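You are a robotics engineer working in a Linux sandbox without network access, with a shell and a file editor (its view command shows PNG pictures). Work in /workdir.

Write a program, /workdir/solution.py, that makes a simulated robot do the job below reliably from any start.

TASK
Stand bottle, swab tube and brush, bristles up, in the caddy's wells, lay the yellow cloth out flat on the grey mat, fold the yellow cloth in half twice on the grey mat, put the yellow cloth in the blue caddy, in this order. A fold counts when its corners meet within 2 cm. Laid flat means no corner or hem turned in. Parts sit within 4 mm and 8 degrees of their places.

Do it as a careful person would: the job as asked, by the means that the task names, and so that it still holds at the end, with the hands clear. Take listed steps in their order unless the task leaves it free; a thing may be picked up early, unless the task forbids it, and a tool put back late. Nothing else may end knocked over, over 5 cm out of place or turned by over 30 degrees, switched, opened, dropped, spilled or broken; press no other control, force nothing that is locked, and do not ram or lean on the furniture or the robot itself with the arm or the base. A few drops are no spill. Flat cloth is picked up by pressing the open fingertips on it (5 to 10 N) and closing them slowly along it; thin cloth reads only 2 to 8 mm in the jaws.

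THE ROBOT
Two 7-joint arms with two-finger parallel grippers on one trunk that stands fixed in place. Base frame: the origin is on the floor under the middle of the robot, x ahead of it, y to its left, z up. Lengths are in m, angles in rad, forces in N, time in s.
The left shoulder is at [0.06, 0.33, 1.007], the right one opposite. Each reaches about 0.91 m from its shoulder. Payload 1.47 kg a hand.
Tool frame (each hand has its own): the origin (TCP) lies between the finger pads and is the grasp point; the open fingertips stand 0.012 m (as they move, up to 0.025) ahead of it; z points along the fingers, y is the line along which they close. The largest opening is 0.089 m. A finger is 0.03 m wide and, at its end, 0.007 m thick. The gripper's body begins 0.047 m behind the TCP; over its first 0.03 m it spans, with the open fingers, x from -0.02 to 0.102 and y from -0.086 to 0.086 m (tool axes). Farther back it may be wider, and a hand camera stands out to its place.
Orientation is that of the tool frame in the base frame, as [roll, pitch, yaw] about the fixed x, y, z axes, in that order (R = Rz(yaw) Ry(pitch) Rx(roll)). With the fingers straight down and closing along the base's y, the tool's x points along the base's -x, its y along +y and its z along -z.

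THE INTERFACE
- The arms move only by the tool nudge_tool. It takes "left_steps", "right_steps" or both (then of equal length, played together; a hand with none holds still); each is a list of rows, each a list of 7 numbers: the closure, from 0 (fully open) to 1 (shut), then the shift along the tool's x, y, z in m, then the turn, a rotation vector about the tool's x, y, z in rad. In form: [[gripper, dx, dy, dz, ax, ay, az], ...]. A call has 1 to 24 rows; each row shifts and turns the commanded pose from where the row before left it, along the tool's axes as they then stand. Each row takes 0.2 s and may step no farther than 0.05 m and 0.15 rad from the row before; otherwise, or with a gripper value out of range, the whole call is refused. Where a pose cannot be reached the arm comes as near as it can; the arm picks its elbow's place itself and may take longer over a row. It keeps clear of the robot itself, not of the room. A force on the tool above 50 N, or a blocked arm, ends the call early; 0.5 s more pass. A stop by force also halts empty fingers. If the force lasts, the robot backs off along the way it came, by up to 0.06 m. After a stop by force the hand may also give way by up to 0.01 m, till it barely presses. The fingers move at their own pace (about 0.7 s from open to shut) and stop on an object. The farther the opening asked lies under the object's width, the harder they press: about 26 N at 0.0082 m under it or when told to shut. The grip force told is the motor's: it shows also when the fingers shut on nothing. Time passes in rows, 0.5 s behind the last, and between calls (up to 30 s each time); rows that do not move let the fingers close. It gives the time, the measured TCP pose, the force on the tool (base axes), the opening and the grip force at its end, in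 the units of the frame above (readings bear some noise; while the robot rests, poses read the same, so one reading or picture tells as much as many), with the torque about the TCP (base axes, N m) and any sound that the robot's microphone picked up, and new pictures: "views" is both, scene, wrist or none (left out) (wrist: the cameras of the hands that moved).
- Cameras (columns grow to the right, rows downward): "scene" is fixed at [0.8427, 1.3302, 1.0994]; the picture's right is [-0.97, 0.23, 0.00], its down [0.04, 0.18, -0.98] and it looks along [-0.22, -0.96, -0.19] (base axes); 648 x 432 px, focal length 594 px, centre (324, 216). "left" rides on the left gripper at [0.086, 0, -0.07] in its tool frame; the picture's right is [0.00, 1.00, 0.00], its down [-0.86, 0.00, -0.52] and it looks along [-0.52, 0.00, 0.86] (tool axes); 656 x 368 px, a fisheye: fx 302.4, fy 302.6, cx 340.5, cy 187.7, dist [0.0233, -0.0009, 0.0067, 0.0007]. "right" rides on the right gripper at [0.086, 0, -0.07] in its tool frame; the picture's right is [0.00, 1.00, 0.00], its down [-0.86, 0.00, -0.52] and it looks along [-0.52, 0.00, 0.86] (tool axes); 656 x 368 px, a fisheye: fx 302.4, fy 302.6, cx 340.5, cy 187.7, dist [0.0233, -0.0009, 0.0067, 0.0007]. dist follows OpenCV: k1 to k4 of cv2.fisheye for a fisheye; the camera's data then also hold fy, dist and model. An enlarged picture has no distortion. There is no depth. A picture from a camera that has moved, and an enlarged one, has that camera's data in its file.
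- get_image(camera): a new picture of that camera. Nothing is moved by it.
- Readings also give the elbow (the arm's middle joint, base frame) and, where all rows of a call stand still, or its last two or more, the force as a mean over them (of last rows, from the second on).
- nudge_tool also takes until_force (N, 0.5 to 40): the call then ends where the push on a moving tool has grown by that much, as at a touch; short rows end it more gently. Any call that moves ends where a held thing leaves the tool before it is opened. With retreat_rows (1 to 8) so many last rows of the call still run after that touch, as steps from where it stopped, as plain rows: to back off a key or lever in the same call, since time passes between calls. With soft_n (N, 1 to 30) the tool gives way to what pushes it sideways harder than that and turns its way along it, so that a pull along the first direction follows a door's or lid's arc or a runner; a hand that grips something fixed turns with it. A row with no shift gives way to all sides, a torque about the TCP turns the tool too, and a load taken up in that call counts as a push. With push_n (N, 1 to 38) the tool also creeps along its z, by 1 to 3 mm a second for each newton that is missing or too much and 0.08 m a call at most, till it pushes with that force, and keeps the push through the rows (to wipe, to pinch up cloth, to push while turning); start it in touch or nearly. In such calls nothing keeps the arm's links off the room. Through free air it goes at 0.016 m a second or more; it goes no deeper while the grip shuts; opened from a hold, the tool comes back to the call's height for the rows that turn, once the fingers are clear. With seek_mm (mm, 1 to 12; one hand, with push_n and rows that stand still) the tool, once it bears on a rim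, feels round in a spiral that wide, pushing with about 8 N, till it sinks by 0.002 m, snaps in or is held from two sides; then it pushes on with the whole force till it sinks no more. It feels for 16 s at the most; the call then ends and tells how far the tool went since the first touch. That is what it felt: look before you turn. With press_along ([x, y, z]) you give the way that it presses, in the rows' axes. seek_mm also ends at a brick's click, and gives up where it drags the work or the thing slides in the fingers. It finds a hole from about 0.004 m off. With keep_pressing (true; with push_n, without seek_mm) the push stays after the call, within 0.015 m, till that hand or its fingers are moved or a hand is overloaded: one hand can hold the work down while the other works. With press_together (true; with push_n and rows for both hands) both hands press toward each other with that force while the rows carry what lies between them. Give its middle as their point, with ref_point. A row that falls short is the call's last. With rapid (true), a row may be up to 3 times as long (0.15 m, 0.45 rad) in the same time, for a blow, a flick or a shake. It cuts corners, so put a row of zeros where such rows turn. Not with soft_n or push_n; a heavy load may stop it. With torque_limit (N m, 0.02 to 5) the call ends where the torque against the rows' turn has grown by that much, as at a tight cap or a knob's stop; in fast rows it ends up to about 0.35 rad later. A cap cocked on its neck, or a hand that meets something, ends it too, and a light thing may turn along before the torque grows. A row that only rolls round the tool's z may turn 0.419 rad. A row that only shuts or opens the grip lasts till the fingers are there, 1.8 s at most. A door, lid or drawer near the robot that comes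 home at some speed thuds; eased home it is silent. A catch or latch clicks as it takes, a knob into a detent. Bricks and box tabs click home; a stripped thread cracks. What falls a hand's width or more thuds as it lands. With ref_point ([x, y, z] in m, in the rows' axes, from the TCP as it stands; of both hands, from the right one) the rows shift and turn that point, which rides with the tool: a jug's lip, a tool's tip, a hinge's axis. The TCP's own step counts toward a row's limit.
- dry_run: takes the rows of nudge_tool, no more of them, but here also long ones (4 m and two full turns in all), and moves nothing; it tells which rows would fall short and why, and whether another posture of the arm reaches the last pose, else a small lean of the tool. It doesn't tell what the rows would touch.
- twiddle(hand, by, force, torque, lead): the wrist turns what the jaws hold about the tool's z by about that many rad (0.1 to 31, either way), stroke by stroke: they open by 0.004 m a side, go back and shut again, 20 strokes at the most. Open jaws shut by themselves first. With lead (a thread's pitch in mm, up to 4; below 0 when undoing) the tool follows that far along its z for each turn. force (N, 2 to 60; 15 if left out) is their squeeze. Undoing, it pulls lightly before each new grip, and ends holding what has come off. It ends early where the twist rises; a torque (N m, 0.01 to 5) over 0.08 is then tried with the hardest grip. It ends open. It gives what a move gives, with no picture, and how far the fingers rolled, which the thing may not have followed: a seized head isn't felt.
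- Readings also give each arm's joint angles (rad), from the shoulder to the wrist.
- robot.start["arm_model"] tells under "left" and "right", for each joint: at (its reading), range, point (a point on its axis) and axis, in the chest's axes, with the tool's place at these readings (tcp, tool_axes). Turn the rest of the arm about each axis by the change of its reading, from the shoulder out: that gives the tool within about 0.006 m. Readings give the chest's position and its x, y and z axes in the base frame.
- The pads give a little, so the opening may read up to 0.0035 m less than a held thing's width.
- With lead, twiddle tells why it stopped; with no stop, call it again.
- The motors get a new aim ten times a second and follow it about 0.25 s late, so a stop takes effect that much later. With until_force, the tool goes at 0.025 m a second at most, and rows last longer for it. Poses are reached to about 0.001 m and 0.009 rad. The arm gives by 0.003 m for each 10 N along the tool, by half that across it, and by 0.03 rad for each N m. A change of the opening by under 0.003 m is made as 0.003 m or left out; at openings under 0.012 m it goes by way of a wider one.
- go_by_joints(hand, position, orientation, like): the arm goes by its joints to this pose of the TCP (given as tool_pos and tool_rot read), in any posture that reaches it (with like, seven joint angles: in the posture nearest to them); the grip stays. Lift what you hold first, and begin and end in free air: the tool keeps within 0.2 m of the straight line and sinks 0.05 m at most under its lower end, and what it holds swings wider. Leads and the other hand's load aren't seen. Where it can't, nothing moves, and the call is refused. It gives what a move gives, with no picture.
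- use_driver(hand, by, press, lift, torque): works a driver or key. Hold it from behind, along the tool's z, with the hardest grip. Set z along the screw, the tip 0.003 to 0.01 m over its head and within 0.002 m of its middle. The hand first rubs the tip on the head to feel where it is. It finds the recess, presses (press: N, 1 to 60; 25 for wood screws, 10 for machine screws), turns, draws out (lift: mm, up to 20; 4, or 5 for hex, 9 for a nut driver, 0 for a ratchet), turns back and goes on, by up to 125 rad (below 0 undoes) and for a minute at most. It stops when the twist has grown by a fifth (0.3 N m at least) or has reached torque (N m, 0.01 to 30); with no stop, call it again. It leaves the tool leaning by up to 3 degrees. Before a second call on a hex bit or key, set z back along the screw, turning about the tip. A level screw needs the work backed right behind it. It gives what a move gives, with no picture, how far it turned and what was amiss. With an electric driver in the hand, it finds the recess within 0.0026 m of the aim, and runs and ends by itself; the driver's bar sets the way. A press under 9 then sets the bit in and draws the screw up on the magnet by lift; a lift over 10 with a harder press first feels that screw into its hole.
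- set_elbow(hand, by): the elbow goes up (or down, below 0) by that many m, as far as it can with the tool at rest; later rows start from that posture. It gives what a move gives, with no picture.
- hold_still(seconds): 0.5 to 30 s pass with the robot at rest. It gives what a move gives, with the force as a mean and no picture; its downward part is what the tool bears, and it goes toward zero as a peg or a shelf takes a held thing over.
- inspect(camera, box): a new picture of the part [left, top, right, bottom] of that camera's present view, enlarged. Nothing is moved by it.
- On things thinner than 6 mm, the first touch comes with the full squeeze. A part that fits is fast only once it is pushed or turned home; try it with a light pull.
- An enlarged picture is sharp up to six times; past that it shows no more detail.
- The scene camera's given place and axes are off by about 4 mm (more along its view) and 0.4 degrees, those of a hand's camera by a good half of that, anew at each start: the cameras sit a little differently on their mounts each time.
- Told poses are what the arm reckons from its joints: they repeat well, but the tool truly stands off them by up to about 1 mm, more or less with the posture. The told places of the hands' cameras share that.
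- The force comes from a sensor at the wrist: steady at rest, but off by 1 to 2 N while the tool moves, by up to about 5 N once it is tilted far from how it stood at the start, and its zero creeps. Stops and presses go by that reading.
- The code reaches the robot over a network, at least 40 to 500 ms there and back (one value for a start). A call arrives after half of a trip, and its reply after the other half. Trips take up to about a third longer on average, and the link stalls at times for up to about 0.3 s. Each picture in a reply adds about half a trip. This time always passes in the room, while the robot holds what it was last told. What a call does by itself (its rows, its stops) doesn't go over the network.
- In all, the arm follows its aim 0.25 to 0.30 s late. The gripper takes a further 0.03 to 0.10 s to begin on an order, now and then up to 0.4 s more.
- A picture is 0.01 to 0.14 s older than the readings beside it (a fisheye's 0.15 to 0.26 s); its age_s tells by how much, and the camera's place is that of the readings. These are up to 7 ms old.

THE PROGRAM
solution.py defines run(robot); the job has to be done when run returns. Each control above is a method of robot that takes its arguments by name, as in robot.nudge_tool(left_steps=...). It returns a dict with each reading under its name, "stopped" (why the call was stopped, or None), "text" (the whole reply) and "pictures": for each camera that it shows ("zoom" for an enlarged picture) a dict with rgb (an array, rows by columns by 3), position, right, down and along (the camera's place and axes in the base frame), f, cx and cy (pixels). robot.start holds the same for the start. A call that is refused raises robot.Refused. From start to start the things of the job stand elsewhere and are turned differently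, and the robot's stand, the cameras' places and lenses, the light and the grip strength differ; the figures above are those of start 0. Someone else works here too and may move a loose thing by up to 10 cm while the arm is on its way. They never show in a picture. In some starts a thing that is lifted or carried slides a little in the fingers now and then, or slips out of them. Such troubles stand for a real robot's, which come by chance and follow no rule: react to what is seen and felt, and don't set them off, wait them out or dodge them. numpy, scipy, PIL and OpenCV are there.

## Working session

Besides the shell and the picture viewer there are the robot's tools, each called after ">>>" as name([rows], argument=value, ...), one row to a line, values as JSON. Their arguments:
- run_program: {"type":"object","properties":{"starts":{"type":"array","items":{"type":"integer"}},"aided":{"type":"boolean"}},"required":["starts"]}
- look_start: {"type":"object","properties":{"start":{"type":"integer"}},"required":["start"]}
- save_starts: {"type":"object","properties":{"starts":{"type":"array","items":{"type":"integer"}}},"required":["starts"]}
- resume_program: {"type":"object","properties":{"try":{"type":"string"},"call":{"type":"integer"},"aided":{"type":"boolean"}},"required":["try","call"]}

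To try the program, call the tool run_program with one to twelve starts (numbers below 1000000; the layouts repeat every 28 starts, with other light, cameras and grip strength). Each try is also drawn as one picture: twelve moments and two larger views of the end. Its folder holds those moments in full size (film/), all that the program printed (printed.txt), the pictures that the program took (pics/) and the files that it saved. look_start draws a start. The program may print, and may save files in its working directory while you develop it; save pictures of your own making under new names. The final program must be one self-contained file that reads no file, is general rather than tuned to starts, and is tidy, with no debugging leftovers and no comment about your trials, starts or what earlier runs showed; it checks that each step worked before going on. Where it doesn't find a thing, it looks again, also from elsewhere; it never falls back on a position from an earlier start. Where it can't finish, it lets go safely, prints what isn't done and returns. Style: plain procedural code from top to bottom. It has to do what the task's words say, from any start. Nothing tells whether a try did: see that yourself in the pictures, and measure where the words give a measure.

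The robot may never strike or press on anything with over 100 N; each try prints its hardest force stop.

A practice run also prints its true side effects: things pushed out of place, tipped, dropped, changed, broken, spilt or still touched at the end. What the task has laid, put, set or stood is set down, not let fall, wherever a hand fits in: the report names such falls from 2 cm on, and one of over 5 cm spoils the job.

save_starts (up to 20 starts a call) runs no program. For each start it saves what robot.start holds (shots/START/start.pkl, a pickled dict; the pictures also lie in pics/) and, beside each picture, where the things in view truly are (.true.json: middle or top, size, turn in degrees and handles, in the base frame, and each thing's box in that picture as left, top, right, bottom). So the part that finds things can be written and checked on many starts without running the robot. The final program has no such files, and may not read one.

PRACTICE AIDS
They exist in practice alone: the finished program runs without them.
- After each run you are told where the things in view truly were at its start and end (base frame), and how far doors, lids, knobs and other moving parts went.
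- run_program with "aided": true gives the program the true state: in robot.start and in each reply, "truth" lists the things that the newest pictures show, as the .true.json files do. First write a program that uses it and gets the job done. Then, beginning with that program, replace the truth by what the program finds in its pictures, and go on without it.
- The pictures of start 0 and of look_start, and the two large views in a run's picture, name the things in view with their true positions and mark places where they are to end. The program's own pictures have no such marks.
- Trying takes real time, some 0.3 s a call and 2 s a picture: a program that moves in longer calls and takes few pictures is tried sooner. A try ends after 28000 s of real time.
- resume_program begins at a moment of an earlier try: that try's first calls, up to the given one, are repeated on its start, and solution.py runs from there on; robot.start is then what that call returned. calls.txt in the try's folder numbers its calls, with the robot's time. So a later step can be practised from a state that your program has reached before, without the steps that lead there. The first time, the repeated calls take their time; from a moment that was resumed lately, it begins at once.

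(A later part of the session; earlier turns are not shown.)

```bash
cd /workdir; cat src/dev.py src/cdev.py; for f in c2 c4 c5 c6 c7 c8 e5; do echo "#### $f"; cat src/$f.py; done; cat tools/build.py
```

```text
import pickle as _pk, time as _tm, os as _os
np.set_printoptions(precision=4, suppress=True, linewidth=200)

_print=print
def print(*a):
    with open('log.txt','a') as f: _print(*a,file=f)


def show(tag, hand=None):
    s = f"[{NOW['time']:.1f}] {tag} stop={(NOW.get('stopped') or '')[:70]}"
    for h in ([hand] if hand else HANDS):
        s += f" | {h[0]} p={pose(h)[0]} w={width(h):.4f} gf={NOW[h+'_gripper_force']} F={NOW[h+'_ft_force']}"
    print(s)


def truth(name):
    for t in NOW.get("truth", []) or []:
        if name in t["name"]:
            return t


def cl(tag):
    t=truth('cloth')
    if t: print('   ',tag,'own',str(t.get('own_corners')).replace(' ',''),'open',t.get('lies_open'),'top',t.get('top_z'), {k:v for k,v in t.items() if k not in ('name','centre','corners','own_corners','lies_open','top_z','box')} or '')
    return t


def dev_begin(robot, **world):
    RIG.update(robot=robot, left=np.zeros(7), right=np.zeros(7))
    NOW.update(robot.start)
    WORLD.update(table=0.74, table_doubt=0.001)
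    WORLD.update(world)
    for h in HANDS:
        GRIP[h] = 1.0 if NOW[h + "_gripper_force"] > 4 else float(np.clip(1 - NOW[h + "_gripper_width"] / OPEN, 0, 1))
LAST={}
_picture=picture
def picture(hand):
    LAST['cam']=_picture(hand); return LAST['cam']

def snap(tag, cam=None):
    t = cl(tag)
    _pk.dump((LAST['cam'], t, {h: pose(h) for h in HANDS}), open(f'snap_{tag}.pkl', 'wb'))

def corners_now(hand):
    picture(hand); return np.array(truth('cloth')['own_corners'])

def overview(tag, hand='right'):
    make_room(hand,on_mat(0,0)); GRIP[hand]=0
    travel(hand,*view_pose(hand,on_mat(-0.08,0),0.40,0),rest=2)
    picture(hand); snap(tag)

def side_view(tag, p, half=0.09):
    cam=RIG.setdefault('scene', None) or call('get_image',camera='scene')['pictures']['scene']; RIG['scene']=cam
    d=vec(p)-cam['position']; z=d@cam['along']; u=cam['cx']+cam['f']*(d@cam['right'])/z; v=cam['cy']+cam['f']*(d@cam['down'])/z; h=half*cam['f']/z
    im=call('inspect',camera='scene',box=[int(u-h),int(v-h*0.66),int(u+h),int(v+h*0.66)])['pictures']['zoom']['rgb']
    RIG['n']=RIG.get('n',0)+1
    im=cv2.resize(np.ascontiguousarray(im[...,::-1]),(480,320)); cv2.putText(im,tag,(3,14),0,0.5,(255,0,255),1)
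    cv2.imwrite(f"sv_{RIG['n']:02d}.png",im); cl(tag)
def hand_view(tag,hand):
    im=picture(hand)['rgb']; RIG['n']=RIG.get('n',0)+1
    im=cv2.resize(np.ascontiguousarray(im[120:360,160:520,::-1]),(480,320)); cv2.putText(im,tag+' '+hand,(3,14),0,0.5,(255,0,255),1)
    cv2.imwrite(f"sv_{RIG['n']:02d}.png",im)

def pinch2(hand,xy,heading,still,opening=PINCH,push=7,rows=11):
    """still: xy direction toward the finger that stays"""
    p,R=pinch_pose(hand,xy,heading,opening)
    GRIP[hand]=closure(opening)
    travel(hand,p+0.02*UP,R,over=0.1)
    go(hand, p - 0.008 * UP, R, step=0.005, until_force=3)
    press = {"push_n": push, "press_along": (-UP @ R).tolist()}
    jaws(hand, GRIP[hand], rows=2, **press)
    d=vec(still,0)@R*opening/2/rows
    play({hand:[[g,*d,0,0,0] for g in np.linspace(GRIP[hand],1,rows+1)[1:]]},**press); GRIP[hand]=1.0
    shift(hand,0.008*UP); show('pinched',hand)

def glide(by, to, rows):
    """shift hands while the closure changes"""
    steps={}
    for h in by:
        d=by[h]@pose(h)[1]/rows
        steps[h]=[[g,*d,0,0,0] for g in np.linspace(GRIP[h],to,rows+1)[1:]]; GRIP[h]=to
    return play(steps)

def drag(hand,a,b,inward,force=4):
    for side in (SIGN[hand],-SIGN[hand]):
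        g=pinch_pose(hand,b,bearing(inward)+side*np.pi/2,0.0)
        if g and abs(twist(hand,*g))<1.7: break
    p,R=g; p=p+vec(a-b,0)
    make_room(hand,a)
    GRIP[hand]=closure(0.003)
    travel(hand,p+0.02*UP,R,over=0.07)
    go(hand,p-0.008*UP,R,step=0.005,until_force=2.5)
    press={"push_n":force,"press_along":(-UP@R).tolist()}
    shift(hand,vec(b-a,0),step=0.006,**press)
    shift(hand,0.03*UP)

def tip_pose(tip,heading,tilt):
    R=lean(heading,tilt)
    return tip-tip_ahead(0)*R[:,2]+0.015*abs(R[2,0])*UP,R

def pinch3(hand,tip,inward,heading,a,b,roll,push=7):
    opening=a-b; rows=int(opening/0.0045)
    p,R=pinch_pose(hand,tip+(a+b)/2*inward,heading,opening)
    Q=rotv(roll*vec(np.cross(vec(inward,0),UP)[:2],0))   # outer finger goes down
    ft=p+0.025*R[:,2]; R=Q@R; p=ft-0.025*R[:,2]
    GRIP[hand]=closure(opening)
    travel(hand,p+0.025*UP,R,over=0.08)
    go(hand, p - 0.008 * UP, R, step=0.005, until_force=3)
    press = {"push_n": push, "press_along": (-UP @ R).tolist()}
    jaws(hand, GRIP[hand], rows=2, **press)
    d=vec(inward,0)@R*opening/2/rows
    play({hand:[[g,*d,0,0,0] for g in np.linspace(GRIP[hand],1,rows+1)[1:]]},**press); GRIP[hand]=1.0
    show('pinched',hand)
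#### c2
def snap(tag, cam=None):
    t = cl(tag)
    _pk.dump((LAST['cam'], t, {h: pose(h) for h in HANDS}), open(f'snap_{tag}.pkl', 'wb'))

LAST={}
_picture=picture
def picture(hand):
    LAST['cam']=_picture(hand); return LAST['cam']

def run(robot):
    dev_begin(robot, edge=0.495)
    WORLD['mat']=vec(truth('mat')['top'][:2],0)
    t0=_tm.time()
    for hand in HANDS:
        unwind(hand, *view_pose(hand, *next(survey_poses(hand))))
    view=look_at_cloth('left',vec(0.75,0.41)); snap('a')
    tip=min((t for t in tips(view) if corner_grip('left',t,1)),key=lambda t:t['doubt']+30*norm(t['at']-SHOULDER['left'][:2]))
    g=hover('left',tip,1)
    if not pinch({'left':g}): return
    park('right')
    for n in range(3):
        if not trail('left'): return
        apex=fingertips('left')[:2]
        GRIP['right']=0; travel('right',*view_pose('right',on_mat(-0.12,-0.08),0.36,0.2),rest=2)
        view=see_cloth(picture('right'),on_mat(0,0),0.3); snap(f'k{n}')
        ts=tips(view)
        print([(round(norm(t['at']-apex),3),round(t['doubt'],1),t['at']) for t in ts])
        ts=[t for t in ts if 0.17<norm(t['at']-apex)<0.29 and corner_grip('right',t,-1)]
        if ts: break
        park('right')
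    else: return
    tip=min(ts,key=lambda t:t['doubt'])
    g=hover('right',tip,-1)
    if not pinch({'right':g}): return
    away=cross(apex-tip['at'],tip['inward'])>0
    print('away',away)
    if not lay_out(away): return
    picture('left'); cl('laid')
    release(HANDS)
    park('left')
    view=look_at_cloth('right',on_mat(0,0),0); snap('z')
    print(_tm.time()-t0)
#### c4
def drag(hand,a,b,inward,force=4):
    for side in (SIGN[hand],-SIGN[hand]):
        g=pinch_pose(hand,b,bearing(inward)+side*np.pi/2,0.0)
        if g and abs(twist(hand,*g))<1.7: break
    p,R=g; p=p+vec(a-b,0)
    make_room(hand,a)
    GRIP[hand]=closure(0.003)
    travel(hand,p+0.03*UP,R,over=0.1)
    go(hand,p-0.008*UP,R,step=0.005,until_force=2.5); show('touch',hand); print(R[2,2])
    press={"push_n":force,"press_along":(-UP@R).tolist()}
    shift(hand,vec(b-a,0),step=0.006,**press); show('dragged',hand); print(NOW['text'][:300])
    shift(hand,0.03*UP)

def run(robot):
    dev_begin(robot, edge=0.495); WORLD['mat']=vec(0.71,0.08,0)
    ideal={0:vec(0.852,0.240),1:vec(0.852,-0.062)}
    for k,hand in ((0,'left'),(1,'right')):
        c=corners_now(hand)
        inward=unit(vec(0.69,0.085)-ideal[k])
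        drag(hand,c[k,:2]+0.012*inward,ideal[k]+0.012*inward,inward)
        overview(f'd{k}',hand)
#### c5
def run(robot):
    dev_begin(robot, edge=0.495); WORLD['mat']=vec(0.71,0.08,0)
    c=corners_now('right')[:,:2]
    A,B=0.032,-0.004
    for h,k in (('right',2),('left',3)):
        i=unit(vec(1,-SIGN[h])); pinch2(h,c[k]+(A+B)/2*i,-SIGN[h]*3*np.pi/4,i,opening=A-B,rows=8)
    a={h:fingertips(h)[:2] for h in HANDS}
    def at(xy,z,turn,tilt):
        return {h:tip_pose(vec(xy[h],0.742+z),-SIGN[h]*(3*np.pi/4-turn*np.pi/2),tilt) for h in HANDS}
    def arc(s): 
        move({h:[k[h] for k in s] for h in HANDS},step=0.02); show('arc')
    arc([at({h:a[h]+vec(0,-SIGN[h]*0.002) for h in HANDS},z,t,tl) for z,t,tl in ((0.04,0.1,0.15),(0.09,0.3,0.3),(0.135,0.5,0.35))])
    side_view('top',fingertips('left')-0.06*UP,0.14)
    c=corners_now('right')[:,:2]
    a={h:fingertips(h)[:2] for h in HANDS}
    b={'left':c[0]+vec(-0.021,-0.022),'right':c[1]+vec(-0.021,0.022)}
    arc([at({h:a[h]+(b[h]-a[h])*np.sin(t) for h in HANDS},0.006+0.129*np.cos(t)*(1-0.1*np.sin(2*t)),0.5+t/np.pi,0.35-0.2*np.sin(t)) for t in np.linspace(0.2,np.pi/2,7)])
    side_view('down',fingertips('left')); hand_view('down','left'); hand_view('down','right')
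    p=fingertips('left')
    glide({h:vec(0.012,SIGN[h]*0.012,0) for h in HANDS},closure(0.03),4); side_view('open',p); hand_view('open','left'); hand_view('open','right')
    move({h:[(within_reach(h,pose(h)[0]+0.06*UP,pose(h)[1]),pose(h)[1])] for h in HANDS},step=0.015)
    side_view('up',p)
    overview('z')
#### c6
def pinch3(hand,tip,inward,heading,a,b,roll,off,push=7):
    opening=a-b; rows=int(opening/0.0045)
    p,R=pinch_pose(hand,tip+(a+b)/2*inward,heading,opening)
    tilt=np.arccos(-R[2,2])
    p=p+vec((off-0.009)*R[:2,0]*min(1,tilt/0.15),0)
    Q=rotv(roll*vec(np.cross(vec(inward,0),UP)[:2],0))   # outer finger goes down
    ft=p+0.025*R[:,2]; R=Q@R; p=ft-0.025*R[:,2]
    GRIP[hand]=closure(opening)
    travel(hand,p+0.012*UP,R,over=0.05)
    go(hand, p - 0.008 * UP, R, step=0.005, until_force=3)
    press = {"push_n": push, "press_along": (-UP @ R).tolist()}
    jaws(hand, GRIP[hand], rows=2, **press)
    d=vec(inward,0)@R*opening/2/rows
    play({hand:[[g,*d,0,0,0] for g in np.linspace(GRIP[hand],1,rows+1)[1:]]},**press); GRIP[hand]=1.0
    return tilt, (R[2,1]*np.sign(R[:2,1]@inward))

def run(robot):
    dev_begin(robot, edge=0.495); WORLD['mat']=vec(0.71,0.08,0)
    c0=corners_now('right')[:,:2]
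    for a,b,roll,off in [(0.031,-0.005,0.08,0.009),(0.031,-0.005,0.08,0.013),(0.031,-0.005,0.0,0.013),(0.026,-0.008,0.08,0.012),(0.036,-0.008,0.05,0.012),(0.031,-0.005,0.13,0.012),(0.031,-0.005,0.0,0.009),(0.022,-0.005,0.1,0.012)]:
        for h,k,inward,hd in (('left',0,unit(vec(-1,-1)),-np.pi/4),('right',1,unit(vec(-1,1)),np.pi/4)):
            c=corners_now(h)[:,:2]
            t=pinch3(h,c[k],inward,hd,a,b,roll,off); p,R=pose(h); w=width(h)
            shift(h,vec(0.015*inward,0.04),step=0.01,rest=2); w2=width(h); c2=corners_now(h)
            tip=(c2[k]-fingertips(h))@R
            go(h,p+0.005*UP,step=0.01)
            glide({h:vec(-0.02*inward,0)},closure(0.04),4); shift(h,0.03*UP)
            c3=corners_now(h)[:,:2]
            print(h[0],a,b,roll,off,np.round(t,2),'w',w,w2,'tip',np.round(tip*1000),'left at',np.round((c3[k]-c[k])*1000),'body',np.round(np.abs(c2[2:,:2]-c[2:]).max()*1000))
            if norm(c3[k]-c0[k])>0.005:
                make=globals()['make_room']; globals()['make_room']=lambda *a:None
                drag(h,c3[k]+0.012*inward,c0[k]+0.011*inward,inward); globals()['make_room']=make
    overview('z')
#### c7
def run(robot):
    dev_begin(robot, edge=0.495); WORLD['mat']=vec(0.71,0.08,0)
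    c=corners_now('right')[:,:2]; park('right'); h='left'
    along=unit(c[1]-c[0]); back=vec(along[1],-along[0])
    A,B=0.032,-0.005
    m=c[0]+0.074*back; print(back)
    hd=bearing(-back)
    pinch2(h,m+(A+B)/2*along,hd,along,opening=A-B,rows=8)
    side_view('pinched',fingertips(h),0.12); hand_view('pinched',h)
    a=fingertips(h)[:2]; b=c[1]+0.074*back-0.028*along
    def at(t): return hold_pose(h,vec((a+b)/2+(a-b)/2*np.cos(t)*(1-0.08*np.sin(t)),0.755+0.105*np.sin(t)),hd)
    move({h:[at(t) for t in np.linspace(0.2,np.pi/2,6)]},step=0.02); show('arc',h); side_view('top',fingertips(h)-0.05*UP,0.14)
    move({h:[at(t) for t in np.linspace(np.pi/2,np.pi-0.1,7)[1:]]},step=0.02); show('arc',h); side_view('down',fingertips(h),0.14); hand_view('down',h)
    p=fingertips(h)
    glide({h:vec(0.02*along,0)},closure(0.03),4); hand_view('open',h)
    move({h:[(within_reach(h,pose(h)[0]+0.06*UP,pose(h)[1]),pose(h)[1])]},step=0.015)
    side_view('up',p,0.14); hand_view('up',h)
    overview('z')
#### c8
def run(robot):
    dev_begin(robot, edge=0.495); WORLD['mat']=vec(0.71,0.08,0); h='right'
    print(corners_now(h))
    drag(h,vec(0.73,0.03),vec(0.66,0.03),vec(1,0)); print(corners_now(h)); overview('d')
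    view=see_cloth(picture(h),on_mat(0,0),0.25)
    c=cv2.boxPoints(cv2.minAreaRect((view['line']*1000).astype(np.float32)))/1000
    o=np.argsort(c[:,1]); near=c[o[:2]].mean(0); far=c[o[2:]].mean(0); along=unit(far-near); print(c)
    hd=bearing(along)-np.pi/2
    pinch3(h,near,along,hd,0.048,-0.005,0.15)
    side_view('pinched',fingertips(h),0.12); hand_view('pinched',h)
    a=fingertips(h)[:2]
    move({h:[tip_pose(vec(a,0.742+z),hd,0.1) for z in (0.04,0.08)]},step=0.02); show('up',h); side_view('up',fingertips(h)-0.03*UP,0.14); hand_view('up',h)
    move({h:[tip_pose(vec(0.64,y,0.742+z),0,0.1) for y,z in ((-0.09,0.09),(-0.16,0.09))]},step=0.02); side_view('wall',fingertips(h)-0.03*UP,0.14)
    move({h:[tip_pose(vec(0.64,y,0.742+z),0,0.1) for y,z in ((-0.22,0.07),(-0.265,0.035),(-0.28,0.015))]},step=0.02); show('down',h); side_view('down',fingertips(h),0.14); hand_view('down',h)
    p=fingertips(h)
    glide({h:vec(0,-0.008,0)},closure(0.04),4); hand_view('open',h)
    shift(h,0.09*UP,step=0.015)
    side_view('up',p,0.14)
    travel(h,*view_pose(h,vec(0.6,-0.24),0.3,0),rest=2); picture(h); snap('z')
#### e5
def run(robot):
    dev_begin(robot, done=[], things={}, heap=np.zeros((0,4)))
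    t0=_tm.time()
    try:
        get_ready()
        print(WORLD['things'])
        for name in ITEMS:
            put_away(name); show('done '+name); print(_tm.time()-t0)
        print(WORLD['wells']); find_wells_again(); print(WORLD['wells'])
    except Trouble as e:
        _print('TROUBLE',e)
    park('right'); park('left')
import sys,pickle
model=pickle.load(open('/workdir/shots/0/start.pkl','rb'))['arm_model']
out=''
for f in sys.argv[1:]:
    s=open(f'/workdir/src/{f}.py').read()
    if f=='dev': s=s.replace('%r',repr(pickle.dumps(model)),1)
    out+=s+'\n\n'
open('/workdir/solution.py','w').write(out.rstrip()+'\n')
compile(out,'solution.py','exec')
```

```bash
cd /workdir; cat src/items.py
```

```text
# ---------------------------------------------------------------- bottle, swab tube and brush

# All lengths run from the foot. mark: the middle of the coloured part; hold: where the fingers take it.
ITEMS = {
    "bottle": {"well": 0, "radius": 0.02, "length": 0.101, "colour": "red", "mark": 0.093, "mark_radius": 0.0106, "hold": 0.066, "back": -0.25},
    "swab tube": {"well": 1, "radius": 0.0135, "length": 0.088, "colour": "green", "mark": 0.07, "mark_radius": 0.0127, "hold": 0.066, "back": -0.2},
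    "brush": {"well": 2, "radius": 0.0075, "length": 0.128, "colour": "brown", "mark": 0.118, "mark_radius": 0.0065, "hold": 0.079, "back": 0.0},
}
HANDLE = 0.094  # the length of the brush's black handle
WELL_DEPTH = 0.037
CLEAR = 0.022  # the room kept under a carried thing


def floor_at(xy):
    """The height of what a thing rests on there: the mat, the tray or the bench."""
    mat = WORLD["mat"]
    if max(abs((xy[:2] - mat[:2]) @ toward(mat[2] + a)) for a in (0, np.pi / 2)) < MAT / 2:
        return WORLD["table"] + 0.002
    return WORLD["table"] + (0.004 if norm(xy[:2] - tray()[0]) < 0.12 else 0.0)


def standing(foot):
    return {"foot": foot, "axis": UP, "stands": True}


def lying(name, foot, way):
    return {"foot": vec(foot, floor_at(foot) + ITEMS[name]["radius"]), "axis": vec(way, 0), "stands": False}


def middle_of(name, item):
    return (item["foot"] + item["axis"] * ITEMS[name]["length"] / 2)[:2]


def see_brush(cam, centre, half, res):
    """The lying brush: a small brown tuft with a dark, straight handle leading away from it."""
    view = top_view(cam, floor_at(centre) + 0.0075, centre, half, res)
    shade = cv2.GaussianBlur(np.log(view["rgb"].max(2) + 0.03), (0, 0), 0.0006 / res)
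    mark, best = ITEMS["brush"]["mark"], (0.12, None)
    along = np.linspace(0.008, HANDLE - 0.008, 14)[:, None] - mark

    def darkness(tuft, angles, gap):
        way, side = toward(angles).T[:, None], toward(angles + np.pi / 2).T[:, None]
        line = tuft + along * way
        steps = [sample(view, shade, line + k * (0.0075 + gap) * side) - sample(view, shade, line + k * (0.0075 - gap) * side) for k in (-1, 1)]
        return (np.clip(np.minimum(*steps), -0.2, 0.5) * sample(view, view["seen"], line) * (line[..., 0] > WORLD["edge"] - 0.02)).mean(-1)

    for patch in patches(view, opened(view, coloured(view, "brown") & ~coloured(view, "cloth"), 0.005), 0.00009)[:25]:
        points = places(view, patch)
        if np.ptp(points, axis=0).max() > 0.05 or points[:, 0].mean() < WORLD["edge"]:
            continue
        tuft, angles = points.mean(0), np.linspace(-np.pi, np.pi, 180)
        angle = angles[np.argmax(darkness(tuft, angles, 0.005))]
        angles = angle + np.linspace(-0.12, 0.12, 25)
        for at in tuft + np.outer(np.linspace(-0.005, 0.005, 11), toward(angle + np.pi / 2)):
            score = darkness(at, angles, 0.004) + darkness(at, angles, 0.002)
            if score.max() / 2 > best[0]:
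                way = toward(angles[np.argmax(score)])
                best = (score.max() / 2, lying("brush", at - mark * way, way))
    return best[1]


def see_mark(cam, name, centre, half, res, foot_z):
    """Where the coloured part of a standing thing is and how wide it looks, as a share of its true width."""
    spec = ITEMS[name]
    view = top_view(cam, foot_z + spec["mark"], centre, half, res)
    found = patches(view, opened(view, coloured(view, spec["colour"]), 0.003), 0.6 * spec["mark_radius"] ** 2)
    if not found:
        return None, 0
    first = places(view, found[0]).mean(0)
    mask = np.any([m for m in found if norm(places(view, m).mean(0) - first) < 0.05], 0)
    top = (cam["position"][2] - foot_z - spec["length"]) / (cam["position"][2] - view["z"])
    return places(view, mask).mean(0), ndimage.distance_transform_edt(ndimage.binary_fill_holes(mask)).max() * res * top / spec["mark_radius"]


def see_fallen(cam, name, centre):
    """A bottle or tube that lies on its side: the coloured part gives its place, the outline its direction."""
    spec = ITEMS[name]
    view = top_view(cam, floor_at(centre) + spec["radius"], centre, 0.16, 0.0007)
    found = patches(view, opened(view, coloured(view, spec["colour"]), 0.003), 0.00012)
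    if not found:
        return None
    marks = [places(view, m).mean(0) for m in found[:2]]
    if name == "swab tube" and len(marks) == 2:
        way = unit(marks[1] - marks[0])
        return lying(name, marks[1] - 0.082 * way, way)
    shade = cv2.GaussianBlur(np.log(view["rgb"].mean(2) + 0.03), (0, 0), 1)
    s = np.linspace(0.008, spec["mark"] - 0.025, 20)[:, None]
    scores = []
    angles = np.linspace(0, 2 * np.pi, 180, endpoint=False)
    for a in angles:
        line, side = marks[0] + (s - spec["mark"]) * toward(a), toward(a + np.pi / 2)
        steps = [sample(view, shade, line + k * (spec["radius"] + 0.002) * side) - sample(view, shade, line + k * (spec["radius"] - 0.002) * side)
                 for k in (-1, 1)]
        scores.append(sum(np.sqrt(np.median(np.abs(step))) for step in steps))
    way = toward(angles[np.argmax(ndimage.gaussian_filter1d(scores, 1.5, mode="wrap"))])
    return lying(name, marks[0] - spec["mark"] * way, way)


def glimpse(cam, name):
    """A thing's rough pose from a wide view, or None."""
    if name == "brush":
        return see_brush(cam, *BENCH, 0.0015)
    xy, _ = see_mark(cam, name, *BENCH, 0.0015, WORLD["table"])
    return None if xy is None else standing(vec(xy, floor_at(xy)))


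def note_obstacles(cam):
    """Remember what stands about in this view, as (x, y, radius, top) posts."""
    for name in ITEMS:
        item = glimpse(cam, name)
        if item is not None and name not in WORLD["done"]:
            WORLD["things"][name] = item
    view = top_view(cam, WORLD["table"] + 0.01, *BENCH, 0.012)
    cloth = patches(view, coloured(view, "yellow"), 0.004)
    if cloth:
        depth = ndimage.distance_transform_edt(cloth[0])[cloth[0]] * view["res"]
        WORLD["heap"] = np.column_stack([places(view, cloth[0]), np.full(len(depth), 0.006), WORLD["table"] + np.minimum(0.06, 1.5 * depth)])


def obstacles(name):
    posts = [np.array([[0, 0, 0, 0.0]]), WORLD["heap"]]
    for key, item in WORLD["things"].items():
        spec = ITEMS[key]
        for s in [] if key == name else np.linspace(0, spec["length"], 1 if item["stands"] else 9):
            top = item["foot"][2] + (spec["length"] if item["stands"] else spec["radius"])
            posts.append([vec((item["foot"] + s * item["axis"])[:2], spec["radius"], top)])
    middle, ahead = tray()
    side = ahead[::-1] * [-1, 1]
    for t in np.linspace(-1, 1, 15):
        for a, b in ((t, -1), (t, 1), (-1, t), (1, t), (1.25, t), (1.5, t)):
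            posts.append([vec(middle + 0.106 * (a * ahead + b * side), 0.004, WORLD["table"] + BLOCK)])
    return np.vstack(posts)


def hand_points(opening):
    """Points on the outside of the fingers, the gripper's body and its camera, in the tool frame."""
    half = opening / 2
    body = [[x, side * y, z] for side in (-1, 1) for x in (-0.015, 0, 0.015)
            for y, z in ((half, 0.024), (half + 0.008, 0.024), (half + 0.012, 0), (half + 0.025, -0.025), (half + 0.042, -0.047))]
    body += [[x, y, -0.047] for x in (0.03, 0.065, 0.102) for y in (-0.02, 0.02)]
    return np.array(body + [[-0.04, y, -0.09] for y in (-0.05, 0, 0.05)])


def clearance(p, R, opening, posts):
    """The least gap between the open hand and the posts."""
    points = p + hand_points(opening) @ R.T
    beside = np.linalg.norm(points[:, None, :2] - posts[:, :2], axis=2) - posts[:, 2]
    return float(np.maximum(beside, points[:, None, 2] - posts[:, 3]).min())


def grip_pose(name, item, heading, tilt):
    spec, R = ITEMS[name], lean(heading, tilt)
    spot = item["foot"] + spec["hold"] * item["axis"]
    if item["stands"]:
        return spot - 0.006 * R[:, 2], R
    low = floor_at(spot) + max(0.0012, spec["radius"] - 0.012)
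    return vec((spot - 0.02 * R[:, 2])[:2], low + tip_drop(R, 2 * spec["radius"])), R


def choose_grip(hand, name, item, upright):
    """The best way for a hand to take a thing, as (heading, tilt), or None. upright: it is to go into its well."""
    spec, out = ITEMS[name], outward(hand, item["foot"])
    if item["stands"]:
        turns = np.linspace(-0.7, 0.7, 5) if upright else np.linspace(-1.6, 1.6, 17)
        ways = [(out + t, tilt) for t in turns for tilt in ([LOOK_TILT] if upright else [LOOK_TILT, 0.25, 0, 0.8])]
    elif upright:
        ways = [(bearing(item["axis"]), spec["back"])] if -1.3 < wrap(bearing(item["axis"]) - out) < -0.7 and item.get("laid") else []
    else:
        ways = [(bearing(item["axis"]), tilt) for tilt in (0, 0.3, 0.6)]
        if abs(wrap(ways[0][0] - out)) > 2.3:
            ways = [(heading + np.pi, tilt) for heading, tilt in ways]
    posts, best = obstacles(name), (-np.inf, None)
    for heading, tilt in ways:
        p, R = grip_pose(name, item, heading, tilt)
        room = clearance(p, R, 2 * spec["radius"] + 0.024, posts)
        turn = abs(wrap(heading - out))
        score = min(room, 0.02) - 0.002 * turn * (1 + 2 * tilt) - 0.002 * abs(tilt - (LOOK_TILT if item["stands"] else 0))
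        if min(spare_reach(hand, p, R), spare_reach(hand, p + 0.05 * UP, R)) > 0.008 and turn < 2.5 and score > best[0]:
            best = (score, (heading, tilt))
    return best[1]


def look_at_item(hand, name, item):
    """Look down on a thing from close by till it is under the camera; None if it is not there."""
    spec = ITEMS[name]
    xy = middle_of(name, item)
    for _ in range(4):
        cam = look(hand, xy, 0.27)
        below = cam["position"][:2]
        item = see_brush(cam, xy, 0.2, 0.0006) if name == "brush" else None
        if item is None:
            at, size = see_mark(cam, name, xy, 0.07 if name == "brush" else 0.16, 0.0005, floor_at(xy))
            if at is None or name == "brush" and not 0.75 < size < 1.6:
                return None
            item = standing(vec(at, floor_at(at))) if size > 0.82 or name == "brush" else see_fallen(cam, name, at)
            if size > 1.2:
                item["foot"][2] = WORLD["table"] + BLOCK
        if item is None:
            return None
        moved, xy = norm(middle_of(name, item) - xy), middle_of(name, item)
        if norm(xy - below) < 0.025 or moved < 0.004:
            WORLD["things"][name] = item
            return item
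    return None


def worker_for(xy):
    return min(HANDS, key=lambda h: norm(xy - SHOULDER[h][:2]) - (0.08 if h == "right" else 0))


def find_item(name):
    """Look for a thing where it was last known, then all over the bench."""
    item = known = WORLD["things"].pop(name, None)
    views = [(hand, *v) for pair in zip(*map(survey_poses, HANDS)) for hand, v in zip(HANDS, pair)]
    for view in [None, *views]:
        if view is not None:
            note_obstacles(look(*view))
            item = WORLD["things"].pop(name, None)
        if item is not None:
            item = look_at_item(worker_for(middle_of(name, item)), name, item)
            if item is not None:
                item["laid"] = known is not None and known.get("laid") and norm(item["foot"] - known["foot"]) < 0.03
                return item
    raise Trouble(f"the {name} was not found")


def holds(hand):
    return width(hand) > 0.008


def take(hand, name, item, heading, tilt):
    """Grip a thing and lift it a little; returns its foot and axis in the tool frame, or None."""
    spec = ITEMS[name]
    p, R = grip_pose(name, item, heading, tilt)
    make_room(hand, p)
    GRIP[hand] = closure(2 * spec["radius"] + 0.024)
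    rise = spec["length"] - spec["hold"] + 0.04 if item["stands"] else 2 * spec["radius"] + 0.025
    travel(hand, p + rise * UP, R, over=0.15, rest=2)
    cam = picture(hand)
    if item["stands"]:
        at, _ = see_mark(cam, name, item["foot"], 0.05, 0.0005, item["foot"][2])
        there = at is not None and norm(at - item["foot"][:2]) < 0.009
    else:
        mark = item["foot"] + spec["mark"] * item["axis"]
        there = any(coloured(top_view(cam, mark[2] + up, mark, 0.006, 0.0005), spec["colour"]).mean() > 0.2
                    for up in ([0] if item["laid"] else np.arange(0, 0.05, 0.01)))
    if not there:
        print('not there', item)  # DEV
        return None
    if go(hand, p, R, step=0.01, until_force=5) and pose(hand)[0][2] > p[2] + 0.004:
        show('bumped', hand)  # DEV
        shift(hand, rise * UP)
        return None
    if name == "brush" and not item["stands"]:
        shift(hand, -0.008 * UP, step=0.002, until_force=1.5)
    else:
        go(hand, p, R)
    jaws(hand, closure(2 * spec["radius"] + 0.003), rows=2)
    jaws(hand, 1.0, rows=2)
    p, R = pose(hand)
    show('gripped', hand)  # DEV
    if abs(width(hand) - 2 * spec["radius"] + 0.001) > 0.005:
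        let_go(hand, name)
        return None
    shift(hand, CLEAR * UP)
    return (item["foot"] - p) @ R * [1, 0, 1], unit(item["axis"] @ R * [1, 0, 1])


def let_go(hand, name):
    jaws(hand, closure(2 * ITEMS[name]["radius"] + 0.018), rows=3)
    R = pose(hand)[1]
    if R[2, 2] > -0.6:
        shift(hand, -0.05 * R[:, 2], step=0.02)
    go(hand, within_reach(hand, pose(hand)[0] + 0.08 * UP, R), step=0.03)


def carry_way(name, held, start, goal, lane, ramp):
    """Tool poses from start to goal that keep beyond x = lane and just clear of what is on the way, and their cost."""
    spec, posts = ITEMS[name], obstacles(name)
    rim = [held[0] + s * held[1] + spec["radius"] * k * d for s in np.linspace(0, spec["length"], 6) for k in (-1, 1)
           for d in (vec(0, 1, 0), np.cross(held[1], [0, 1, 0]))]
    body = np.vstack([hand_points(2 * spec["radius"]), rim])
    (p0, R0), (p1, R1) = start, goal
    spin = Rot.from_matrix(R0.T @ R1).as_rotvec()
    corners = np.array([p0[:2], *(vec(max(p[0], lane), p0[1] + t * (p1[1] - p0[1])) for p, t in ((p0, ramp), (p1, 0.9))), p1[:2]])
    run = np.cumsum(vec(0, np.linalg.norm(np.diff(corners, axis=0), axis=1) + 1e-6))
    count = int(max(run[-1] / 0.018, norm(spin) / 0.089)) + 1
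    upright = (R0 @ held[1])[2] > 0.7
    way, heights = [], []
    for t in np.linspace(0, 1, count + 1):
        xy, R = vec(*(np.interp(t * run[-1], run, corners[:, i]) for i in range(2))), R0 @ rotv(min(t * count * 0.089 / max(norm(spin), 1e-6), 1) * spin if not upright else t * spin)
        points = body @ R.T + vec(xy, 0)
        near = np.linalg.norm(points[:, None, :2] - posts[:, :2], axis=2) < posts[:, 2] + 0.02
        heights.append((np.where(near, posts[:, 3], WORLD["table"] + 0.002).max(1) + CLEAR - points[:, 2]).max())
        way.append((xy, R))
    heights[-1] = max(heights[-1], p1[2])
    heights = [max(z - 0.012 * max(abs(i - k) - 1, 0) for i, z in enumerate(heights)) for k in range(count + 1)]
    way = [(vec(xy, z), R) for (xy, R), z in zip(way, heights)]
    margin = 0.2 if upright else 0.11
    return way, sum(0.02 + p[2] - min(p0[2], p1[2]) + max(0, WORLD["edge"] + margin - p[0]) for p, R in way)


def carry(hand, name, held, foot, R):
    """Take a held thing to where its foot is at foot, low and away from the bench's edge; False if it got lost."""
    goal = (foot - R @ held[0], R)
    ways = [carry_way(name, held, pose(hand), goal, WORLD["edge"] + lane, ramp) for lane in (0, 0.08, 0.11, 0.15, 0.2) for ramp in (0.1, 0.5)]
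    way = min(ways, key=lambda w: w[1] + sum(spare_reach(hand, *at) < 0.005 for at in w[0]))[0]
    make_room(hand, goal[0])
    move({hand: way + [goal]}, step=0.023, turn=0.09, rest=2)
    show('carried', hand)  # DEV
    if holds(hand) and not NOW["stopped"] and norm(pose(hand)[0] - goal[0]) < 0.008:
        return True
    WORLD["things"][name] = standing(vec(pose(hand)[0][:2], WORLD["table"]))
    if holds(hand):
        set_down(hand, name)
    else:
        shift(hand, 0.08 * UP)
    park(hand, plain=True)
    return False


def set_down(hand, name):
    """Lower a held thing till it bears, then let it go."""
    shift(hand, (WORLD["table"] + 0.015 - pose(hand)[0][2]) * UP, step=0.004, until_force=3)
    show('set down', hand)  # DEV
    let_go(hand, name)


def hand_over_place(hand, name, stands, tilt):
    """A free spot on the mat that both hands reach with ease."""
    posts = obstacles(name)
    spots = [on_mat(x, y) for x in ((0, -0.05, -0.1) if stands else (-0.08, -0.11)) for y in (-0.07, -0.1, -0.02)]
    return max(spots, key=lambda xy: min(0.09, (np.linalg.norm(posts[:, :2] - xy, axis=1) - posts[:, 2]).min())
               + min(0, spare_reach(hand, vec(xy, WORLD["table"] + 0.15), lean(outward(hand, xy), tilt)) - 0.01))


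def pass_on(hand, name, item, way):
    """Move a thing to the mat, standing or lying so that the right hand can take it for its well."""
    spec, xy = ITEMS[name], hand_over_place(hand, name, item["stands"], way[1])
    held = take(hand, name, item, *way)
    if held is None:
        return
    if item["stands"]:
        R = lean(outward(hand, xy), way[1])
        there = standing(vec(xy, floor_at(xy)))
    else:
        aim = outward("right", xy) - 1.0
        if abs(wrap(way[0] - bearing(item["axis"]))) > 1:
            aim = outward(hand, xy) + np.pi / 2
        R = lean(way[0] + aim - bearing(item["axis"]), way[1])
        there = dict(lying(name, xy - (spec["hold"] - 0.01) * toward(aim), toward(aim)), laid=True)
    if carry(hand, name, held, there["foot"] + CLEAR * UP, R):
        set_down(hand, name)
        WORLD["things"][name] = there


def refresh_wells(cam, k):
    """Measure the wells anew from a view of well k; False if that one is not where it was."""
    found = fit_well(cam, WORLD["wells"][k], WELL_RADIUS[k])
    print('well', k, WORLD["wells"][k], found, NOW['right_joint angles'])  # DEV
    if found is not None and norm(found - WORLD["wells"][k]) > 0.002:
        WORLD["wells"] += found - WORLD["wells"][k]
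    return found is not None


def lower_into_well(hand, over, R):
    """Feel the held thing into its well, trying beside the aim if it has shifted in the fingers; returns how deep it went."""
    ahead, clear = vec(unit(R[:2, 0] + R[:2, 2]), 0), CLEAR
    for offset in (0, -0.003, 0.003, -0.006, 0.006):
        go(hand, over + offset * ahead + clear * UP, R, step=0.02, rest=1)
        go(hand, over + offset * ahead - (WELL_DEPTH + 0.005) * UP, R, step=0.004, until_force=3.5)
        depth = over[2] - pose(hand)[0][2]
        show(f'in depth {depth:.4f}', hand)  # DEV
        if depth > 0.008 or not holds(hand):
            break
        clear = 0.006 - depth
        shift(hand, 0.006 * UP)
    return depth


def stand_in_well(name, item, way):
    hand, k = "right", ITEMS[name]["well"]
    held = take(hand, name, item, *way)
    if held is None:
        return
    well, heading = WORLD["wells"][k], outward(hand, WORLD["wells"][k])
    if item["stands"]:
        R, back = lean(heading, way[1]), -0.045 * toward(heading)
    else:
        # Turning it up with the fingers still pointing sideways keeps the wrist above the hand.
        heading -= 0.5
        R, back = lean(heading, way[1] + np.pi / 2), -0.13 * toward(heading) + 0.075 * toward(heading - np.pi / 2)
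        if not carry(hand, name, held, vec(middle_of(name, item), item["foot"][2] + CLEAR), lean(way[0], way[1] + np.pi / 2)):
            return
    if not carry(hand, name, held, well + vec(back, CLEAR), R):
        return
    if not (item["stands"] or NOW[hand + "_joint angles"][5] > 0.3) or not refresh_wells(picture(hand), k):
        put_back(hand, name, item, held, way)
        park(hand, plain=True)
        find_wells_again()
        return
    well = WORLD["wells"][k]
    if not carry(hand, name, held, well + CLEAR * UP, R):
        return
    depth = lower_into_well(hand, well - R @ held[0] - (0 if item["stands"] else 0.0018) * R[:, 2], R)
    if depth > 0.008 or not holds(hand):
        let_go(hand, name)
        WORLD["things"][name] = standing(well - WELL_DEPTH * UP)
    else:
        shift(hand, CLEAR * UP)
        put_back(hand, name, item, (held[0] + min(depth, 0) * held[1], held[1]), way)


def put_back(hand, name, item, held, way):
    """Return a held thing to where it was taken, for a fresh grip."""
    turned = (vec(middle_of(name, item), item["foot"][2] + CLEAR), lean(way[0], way[1] + np.pi / 2))
    if (item["stands"] or carry(hand, name, held, *turned)) and carry(hand, name, held, item["foot"] + CLEAR * UP, lean(*way)):
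        set_down(hand, name)
        WORLD["things"][name] = item


def in_well(name):
    """Look whether a thing stands in its well, top up and all the way down."""
    spec = ITEMS[name]
    foot = WORLD["wells"][spec["well"]] - WELL_DEPTH * UP
    cam = look("right", foot, 0.29)
    at, size = see_mark(cam, name, foot, 0.04, 0.0004, foot[2])
    print('in well?', name, at, size, foot)  # DEV
    return at is not None and norm(at - foot[:2]) < 0.009 and 0.75 < size < (1.5 if name == "brush" else 1.15)


def near_its_well(name, within):
    item = WORLD["things"].get(name)
    return item is not None and item["stands"] and norm((item["foot"] - WORLD["wells"][ITEMS[name]["well"]])[:2]) < within


def put_away(name):
    for _ in range(12):
        item = find_item(name)
        print(name, middle_of(name, item), item["stands"], (truth(name.split()[-1]) or {}).get('centre'))  # DEV
        if near_its_well(name, 0.11):
            find_wells_again()
        hand = worker_for(middle_of(name, item))
        way = choose_grip(hand, name, item, True) if hand == "right" else None
        level = not item["stands"] or len({floor_at(item["foot"] + [0, y, 0]) for y in (-0.02, 0.02)}) == 1
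        if way is not None and level and not near_its_well(name, 0.008):
            stand_in_well(name, item, way)
        elif not near_its_well(name, 0.008):
            ways = [(h, choose_grip(h, name, item, False)) for h in (hand, other(hand))]
            hand, way = next(((h, w) for h, w in ways if w is not None), (None, None))
            if way is None:
                raise Trouble(f"the {name} is out of reach")
            pass_on(hand, name, item, way)
        if near_its_well(name, 0.008) and in_well(name):
            WORLD["done"].append(name)
            return
    raise Trouble(f"the {name} did not go into its well")


def get_ready():
    """Bring the arms into their plain posture and measure the bench, the mat and the caddy."""
    for hand in HANDS:
        unwind(hand, *view_pose(hand, *next(survey_poses(hand))))
    find_mat()
    WORLD["table"] = feel_height("right", on_mat(-0.11, -0.11)) - 0.002
    WORLD["table_doubt"] = 0.0005
    print('table', WORLD["table"], WORLD["mat"], WORLD["edge"])  # DEV
    calibrate_on_wells()
    note_obstacles(look("left", *next(survey_poses("left"))))
```

```bash
cd /workdir; ls runs | tail -50; ls runs/026_start24 runs/026_start1; cat tools/snaps.py; cat runs/026_start24/log.txt | cut -c1-260 | head -40
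```

```text
020_start16
020_start22
020_start3
020_start7
020_start9
021_start1
021_start10
021_start12
021_start22
021_start3
021_start9
022_start1
022_start12
022_start22
022_start24
022_start3
022_start9
023_start1
023_start12
023_start22
023_start24
023_start3
024_start22
025_start1
025_start12
025_start22
025_start24
025_start3
025_start9
026_start1
026_start12
026_start22
026_start24
026_start3
026_start9
027_start22
028_start22
029_start22
030_start22
031_start22
032_start22
033_start22
034_start22
035_start22
036_start22
037_start22
038_start22
039_start22
040_start22
041_start22
runs/026_start1:
calls.txt
film
film.png
log.txt
pics
printed.txt
snap_a.pkl
snap_k0.pkl
snap_z.pkl
solution.py

runs/026_start24:
calls.txt
film
film.png
log.txt
pics
printed.txt
snap_a.pkl
snap_k0.pkl
snap_z.pkl
solution.py
import sys,pickle; sys.path.insert(0,'/workdir/tools')
from off import *
use(globals(),'base','bench')
def draw(f,centre=None,half=0.22,res=0.0014):
    cam,t,hands=pickle.load(open(f,'rb'))[:3]
    v=top_view(cam,0.745,centre if centre is not None else t['centre'],half,res)
    im=u8(v)
    for k,c in enumerate(t['own_corners']):
        cv2.circle(im,px(v,c),2,(255,0,0),-1); cv2.putText(im,f"{k}"+(f":{(c[2]-0.741)*1000:.0f}" if c[2]>0.7465 else ''),px(v,c),0,0.4,(0,0,255),1)
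    cv2.putText(im,f.split('/')[-2][4:]+' '+f.split('snap_')[-1][:-4]+f" {t['lies_open']}",(2,12),0,0.4,(255,0,255),1)
    return im
if __name__=='__main__':
    cols=int(sys.argv[1]); half=float(sys.argv[2]); res=float(sys.argv[3])
    sheet([draw(f,None,half,res) for f in sys.argv[4:]],cols)
    a own [[0.784,0.403,0.742],[0.826,0.334,0.758],[0.806,0.304,0.763],[0.622,0.431,0.741]] open 0.32 top 0.79 
hover left [0.6282 0.4291] [ 0.7049 -0.7093] [(array([0.6293, 0.4333]), array([ 0.627, -0.779]), np.float64(5.5))] [0.182, 0.623, -0.375, 1.67, 0.271, 0.897, 0.487]
[28.4] pinched stop= | l p=[0.652  0.4109 0.7681] w=0.0036 gf=7.0 F=[0.6, 0.1, 0.2]
park right [0.154, -0.466, -0.234, 2.601, -0.136, 0.456, 0.014]
    k0 own [[0.712,0.061,0.743],[0.688,-0.025,0.749],[0.656,0.08,0.762],[0.736,0.284,0.741]] open 0.4 top 0.781 
[(0.217, np.float64(3.3), array([0.5969, 0.102 ])), (0.254, np.float64(12.9), array([0.64  , 0.0347])), (0.293, np.float64(5.1), array([ 0.6914, -0.0187])), (0.227, np.float64(2.3), array([0.7717, 0.048 ])), (0.045, np.float64(19.6), array([0.7716, 0.2927])), 
hover right [0.7717 0.048 ] [-0.7415  0.6709] [(array([0.7634, 0.0408]), array([-0.7952,  0.6064]), np.float64(4.4))] [0.293, 1.189, 0.469, 0.82, -0.361, 0.82, -0.241]
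[66.0] pinched stop= | r p=[0.7404 0.0624 0.7743] w=0.0050 gf=5.8 F=[0.3, 0.7, 1.0]
away True
    hang own [[0.672,-0.049,1.12],[0.669,-0.089,0.948],[0.62,0.192,0.916],[0.702,0.177,1.112]] open 0.2 top 1.148 
[79.2] drawn stop= | l p=[0.803  0.167  0.7712] w=0.0036 gf=7.5 F=[0.9, -0.3, 1.4] | r p=[ 0.8016 -0.028   0.7752] w=0.0050 gf=6.5 F=[0.7, 0.2, 3.3]
    [[0.208, 1.11, 0.016, 0.977, -0.016, 0.787, -0.562], [0.229, 1.194, 0.304, 0.932, -0.421, 0.6, -0.209]] [0.001, 0.003]
    laid own [[0.791,-0.046,0.747],[0.634,-0.109,0.745],[0.576,0.182,0.743],[0.826,0.176,0.743]] open 0.77 top 0.772 
park left [-0.131, -0.332, -0.281, 2.463, 0.251, 0.515, -0.611]
    z own [[0.8,-0.056,0.749],[0.634,-0.109,0.745],[0.576,0.182,0.743],[0.836,0.186,0.743]] open 0.79 top 0.772 
237.48678159713745
```

View /workdir/start0/pics/000_scene.png

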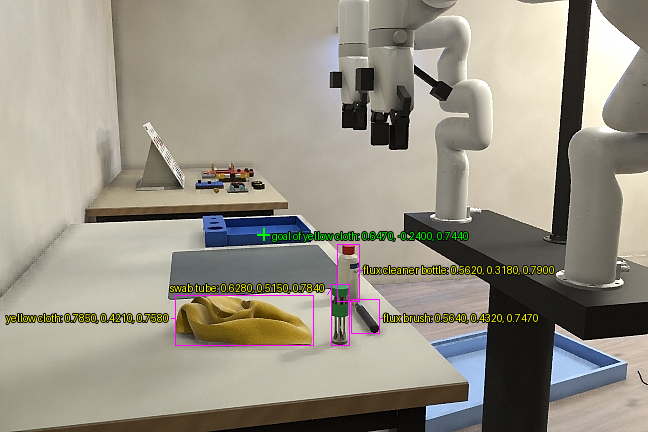

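```bash
cd /workdir; cat tools/off.py; python3 tools/snaps.py 6 0.22 0.0014 $(for s in 1 12 22 24 3 9; do echo runs/026_start$s/snap_a.pkl; done) $(for s in 1 12 22 24 3 9; do ls runs/026_start$s/snap_k*.pkl | tail -1; done) $(ls runs/026_start{1,12,22,24,3,9}/snap_z.pkl 2>/dev/null)
```

```text
# offline access to the program's functions and to saved pictures
import json,glob,numpy as np,cv2,os
from PIL import Image
from scipy.spatial.transform import Rotation as Rot
def use(g,*names):
    for n in names: exec(compile(open(f'/workdir/src/{n}.py').read(),n,'exec'),g)
    g['WORLD'].update(table=0.74,table_doubt=0.001); np.set_printoptions(precision=4,suppress=True,linewidth=200)
C=np.array([[0,1,0],[-0.8567,0,-0.5158],[-0.5158,0,0.8567]])
def load(path,opening=0.089):
    cam=json.load(open(path.replace('.png','.json')))
    cam={k:(np.array(v) if isinstance(v,list) else v) for k,v in cam.items()}
    cam['rgb']=np.array(Image.open(path).convert('RGB'))
    R=np.array([cam['right'],cam['down'],cam['along']]).T@C
    cam['tool']=(cam['position']-R@np.array([0.086,0,-0.07]),R); cam['opening']=opening
    return cam
def u8(view):
    im=np.clip(view['rgb']*215,0,255).astype(np.uint8); im[~view['seen']]//=2; im[~view['seen'],0]+=90; return np.ascontiguousarray(im)
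def px(view,xy):
    r,c=(np.asarray(xy)[:2]-view['origin'])/view['res']; return int(round(c)),int(round(r))
def sheet(ims,cols,path='/workdir/out/t.jpg'):
    h=max(i.shape[0] for i in ims); w=max(i.shape[1] for i in ims)
    m=np.zeros((h*((len(ims)+cols-1)//cols),w*cols,3),np.uint8)
    for k,i in enumerate(ims): m[k//cols*h:k//cols*h+i.shape[0],k%cols*w:k%cols*w+i.shape[1]]=i
    Image.fromarray(m).save(path,quality=90)
```

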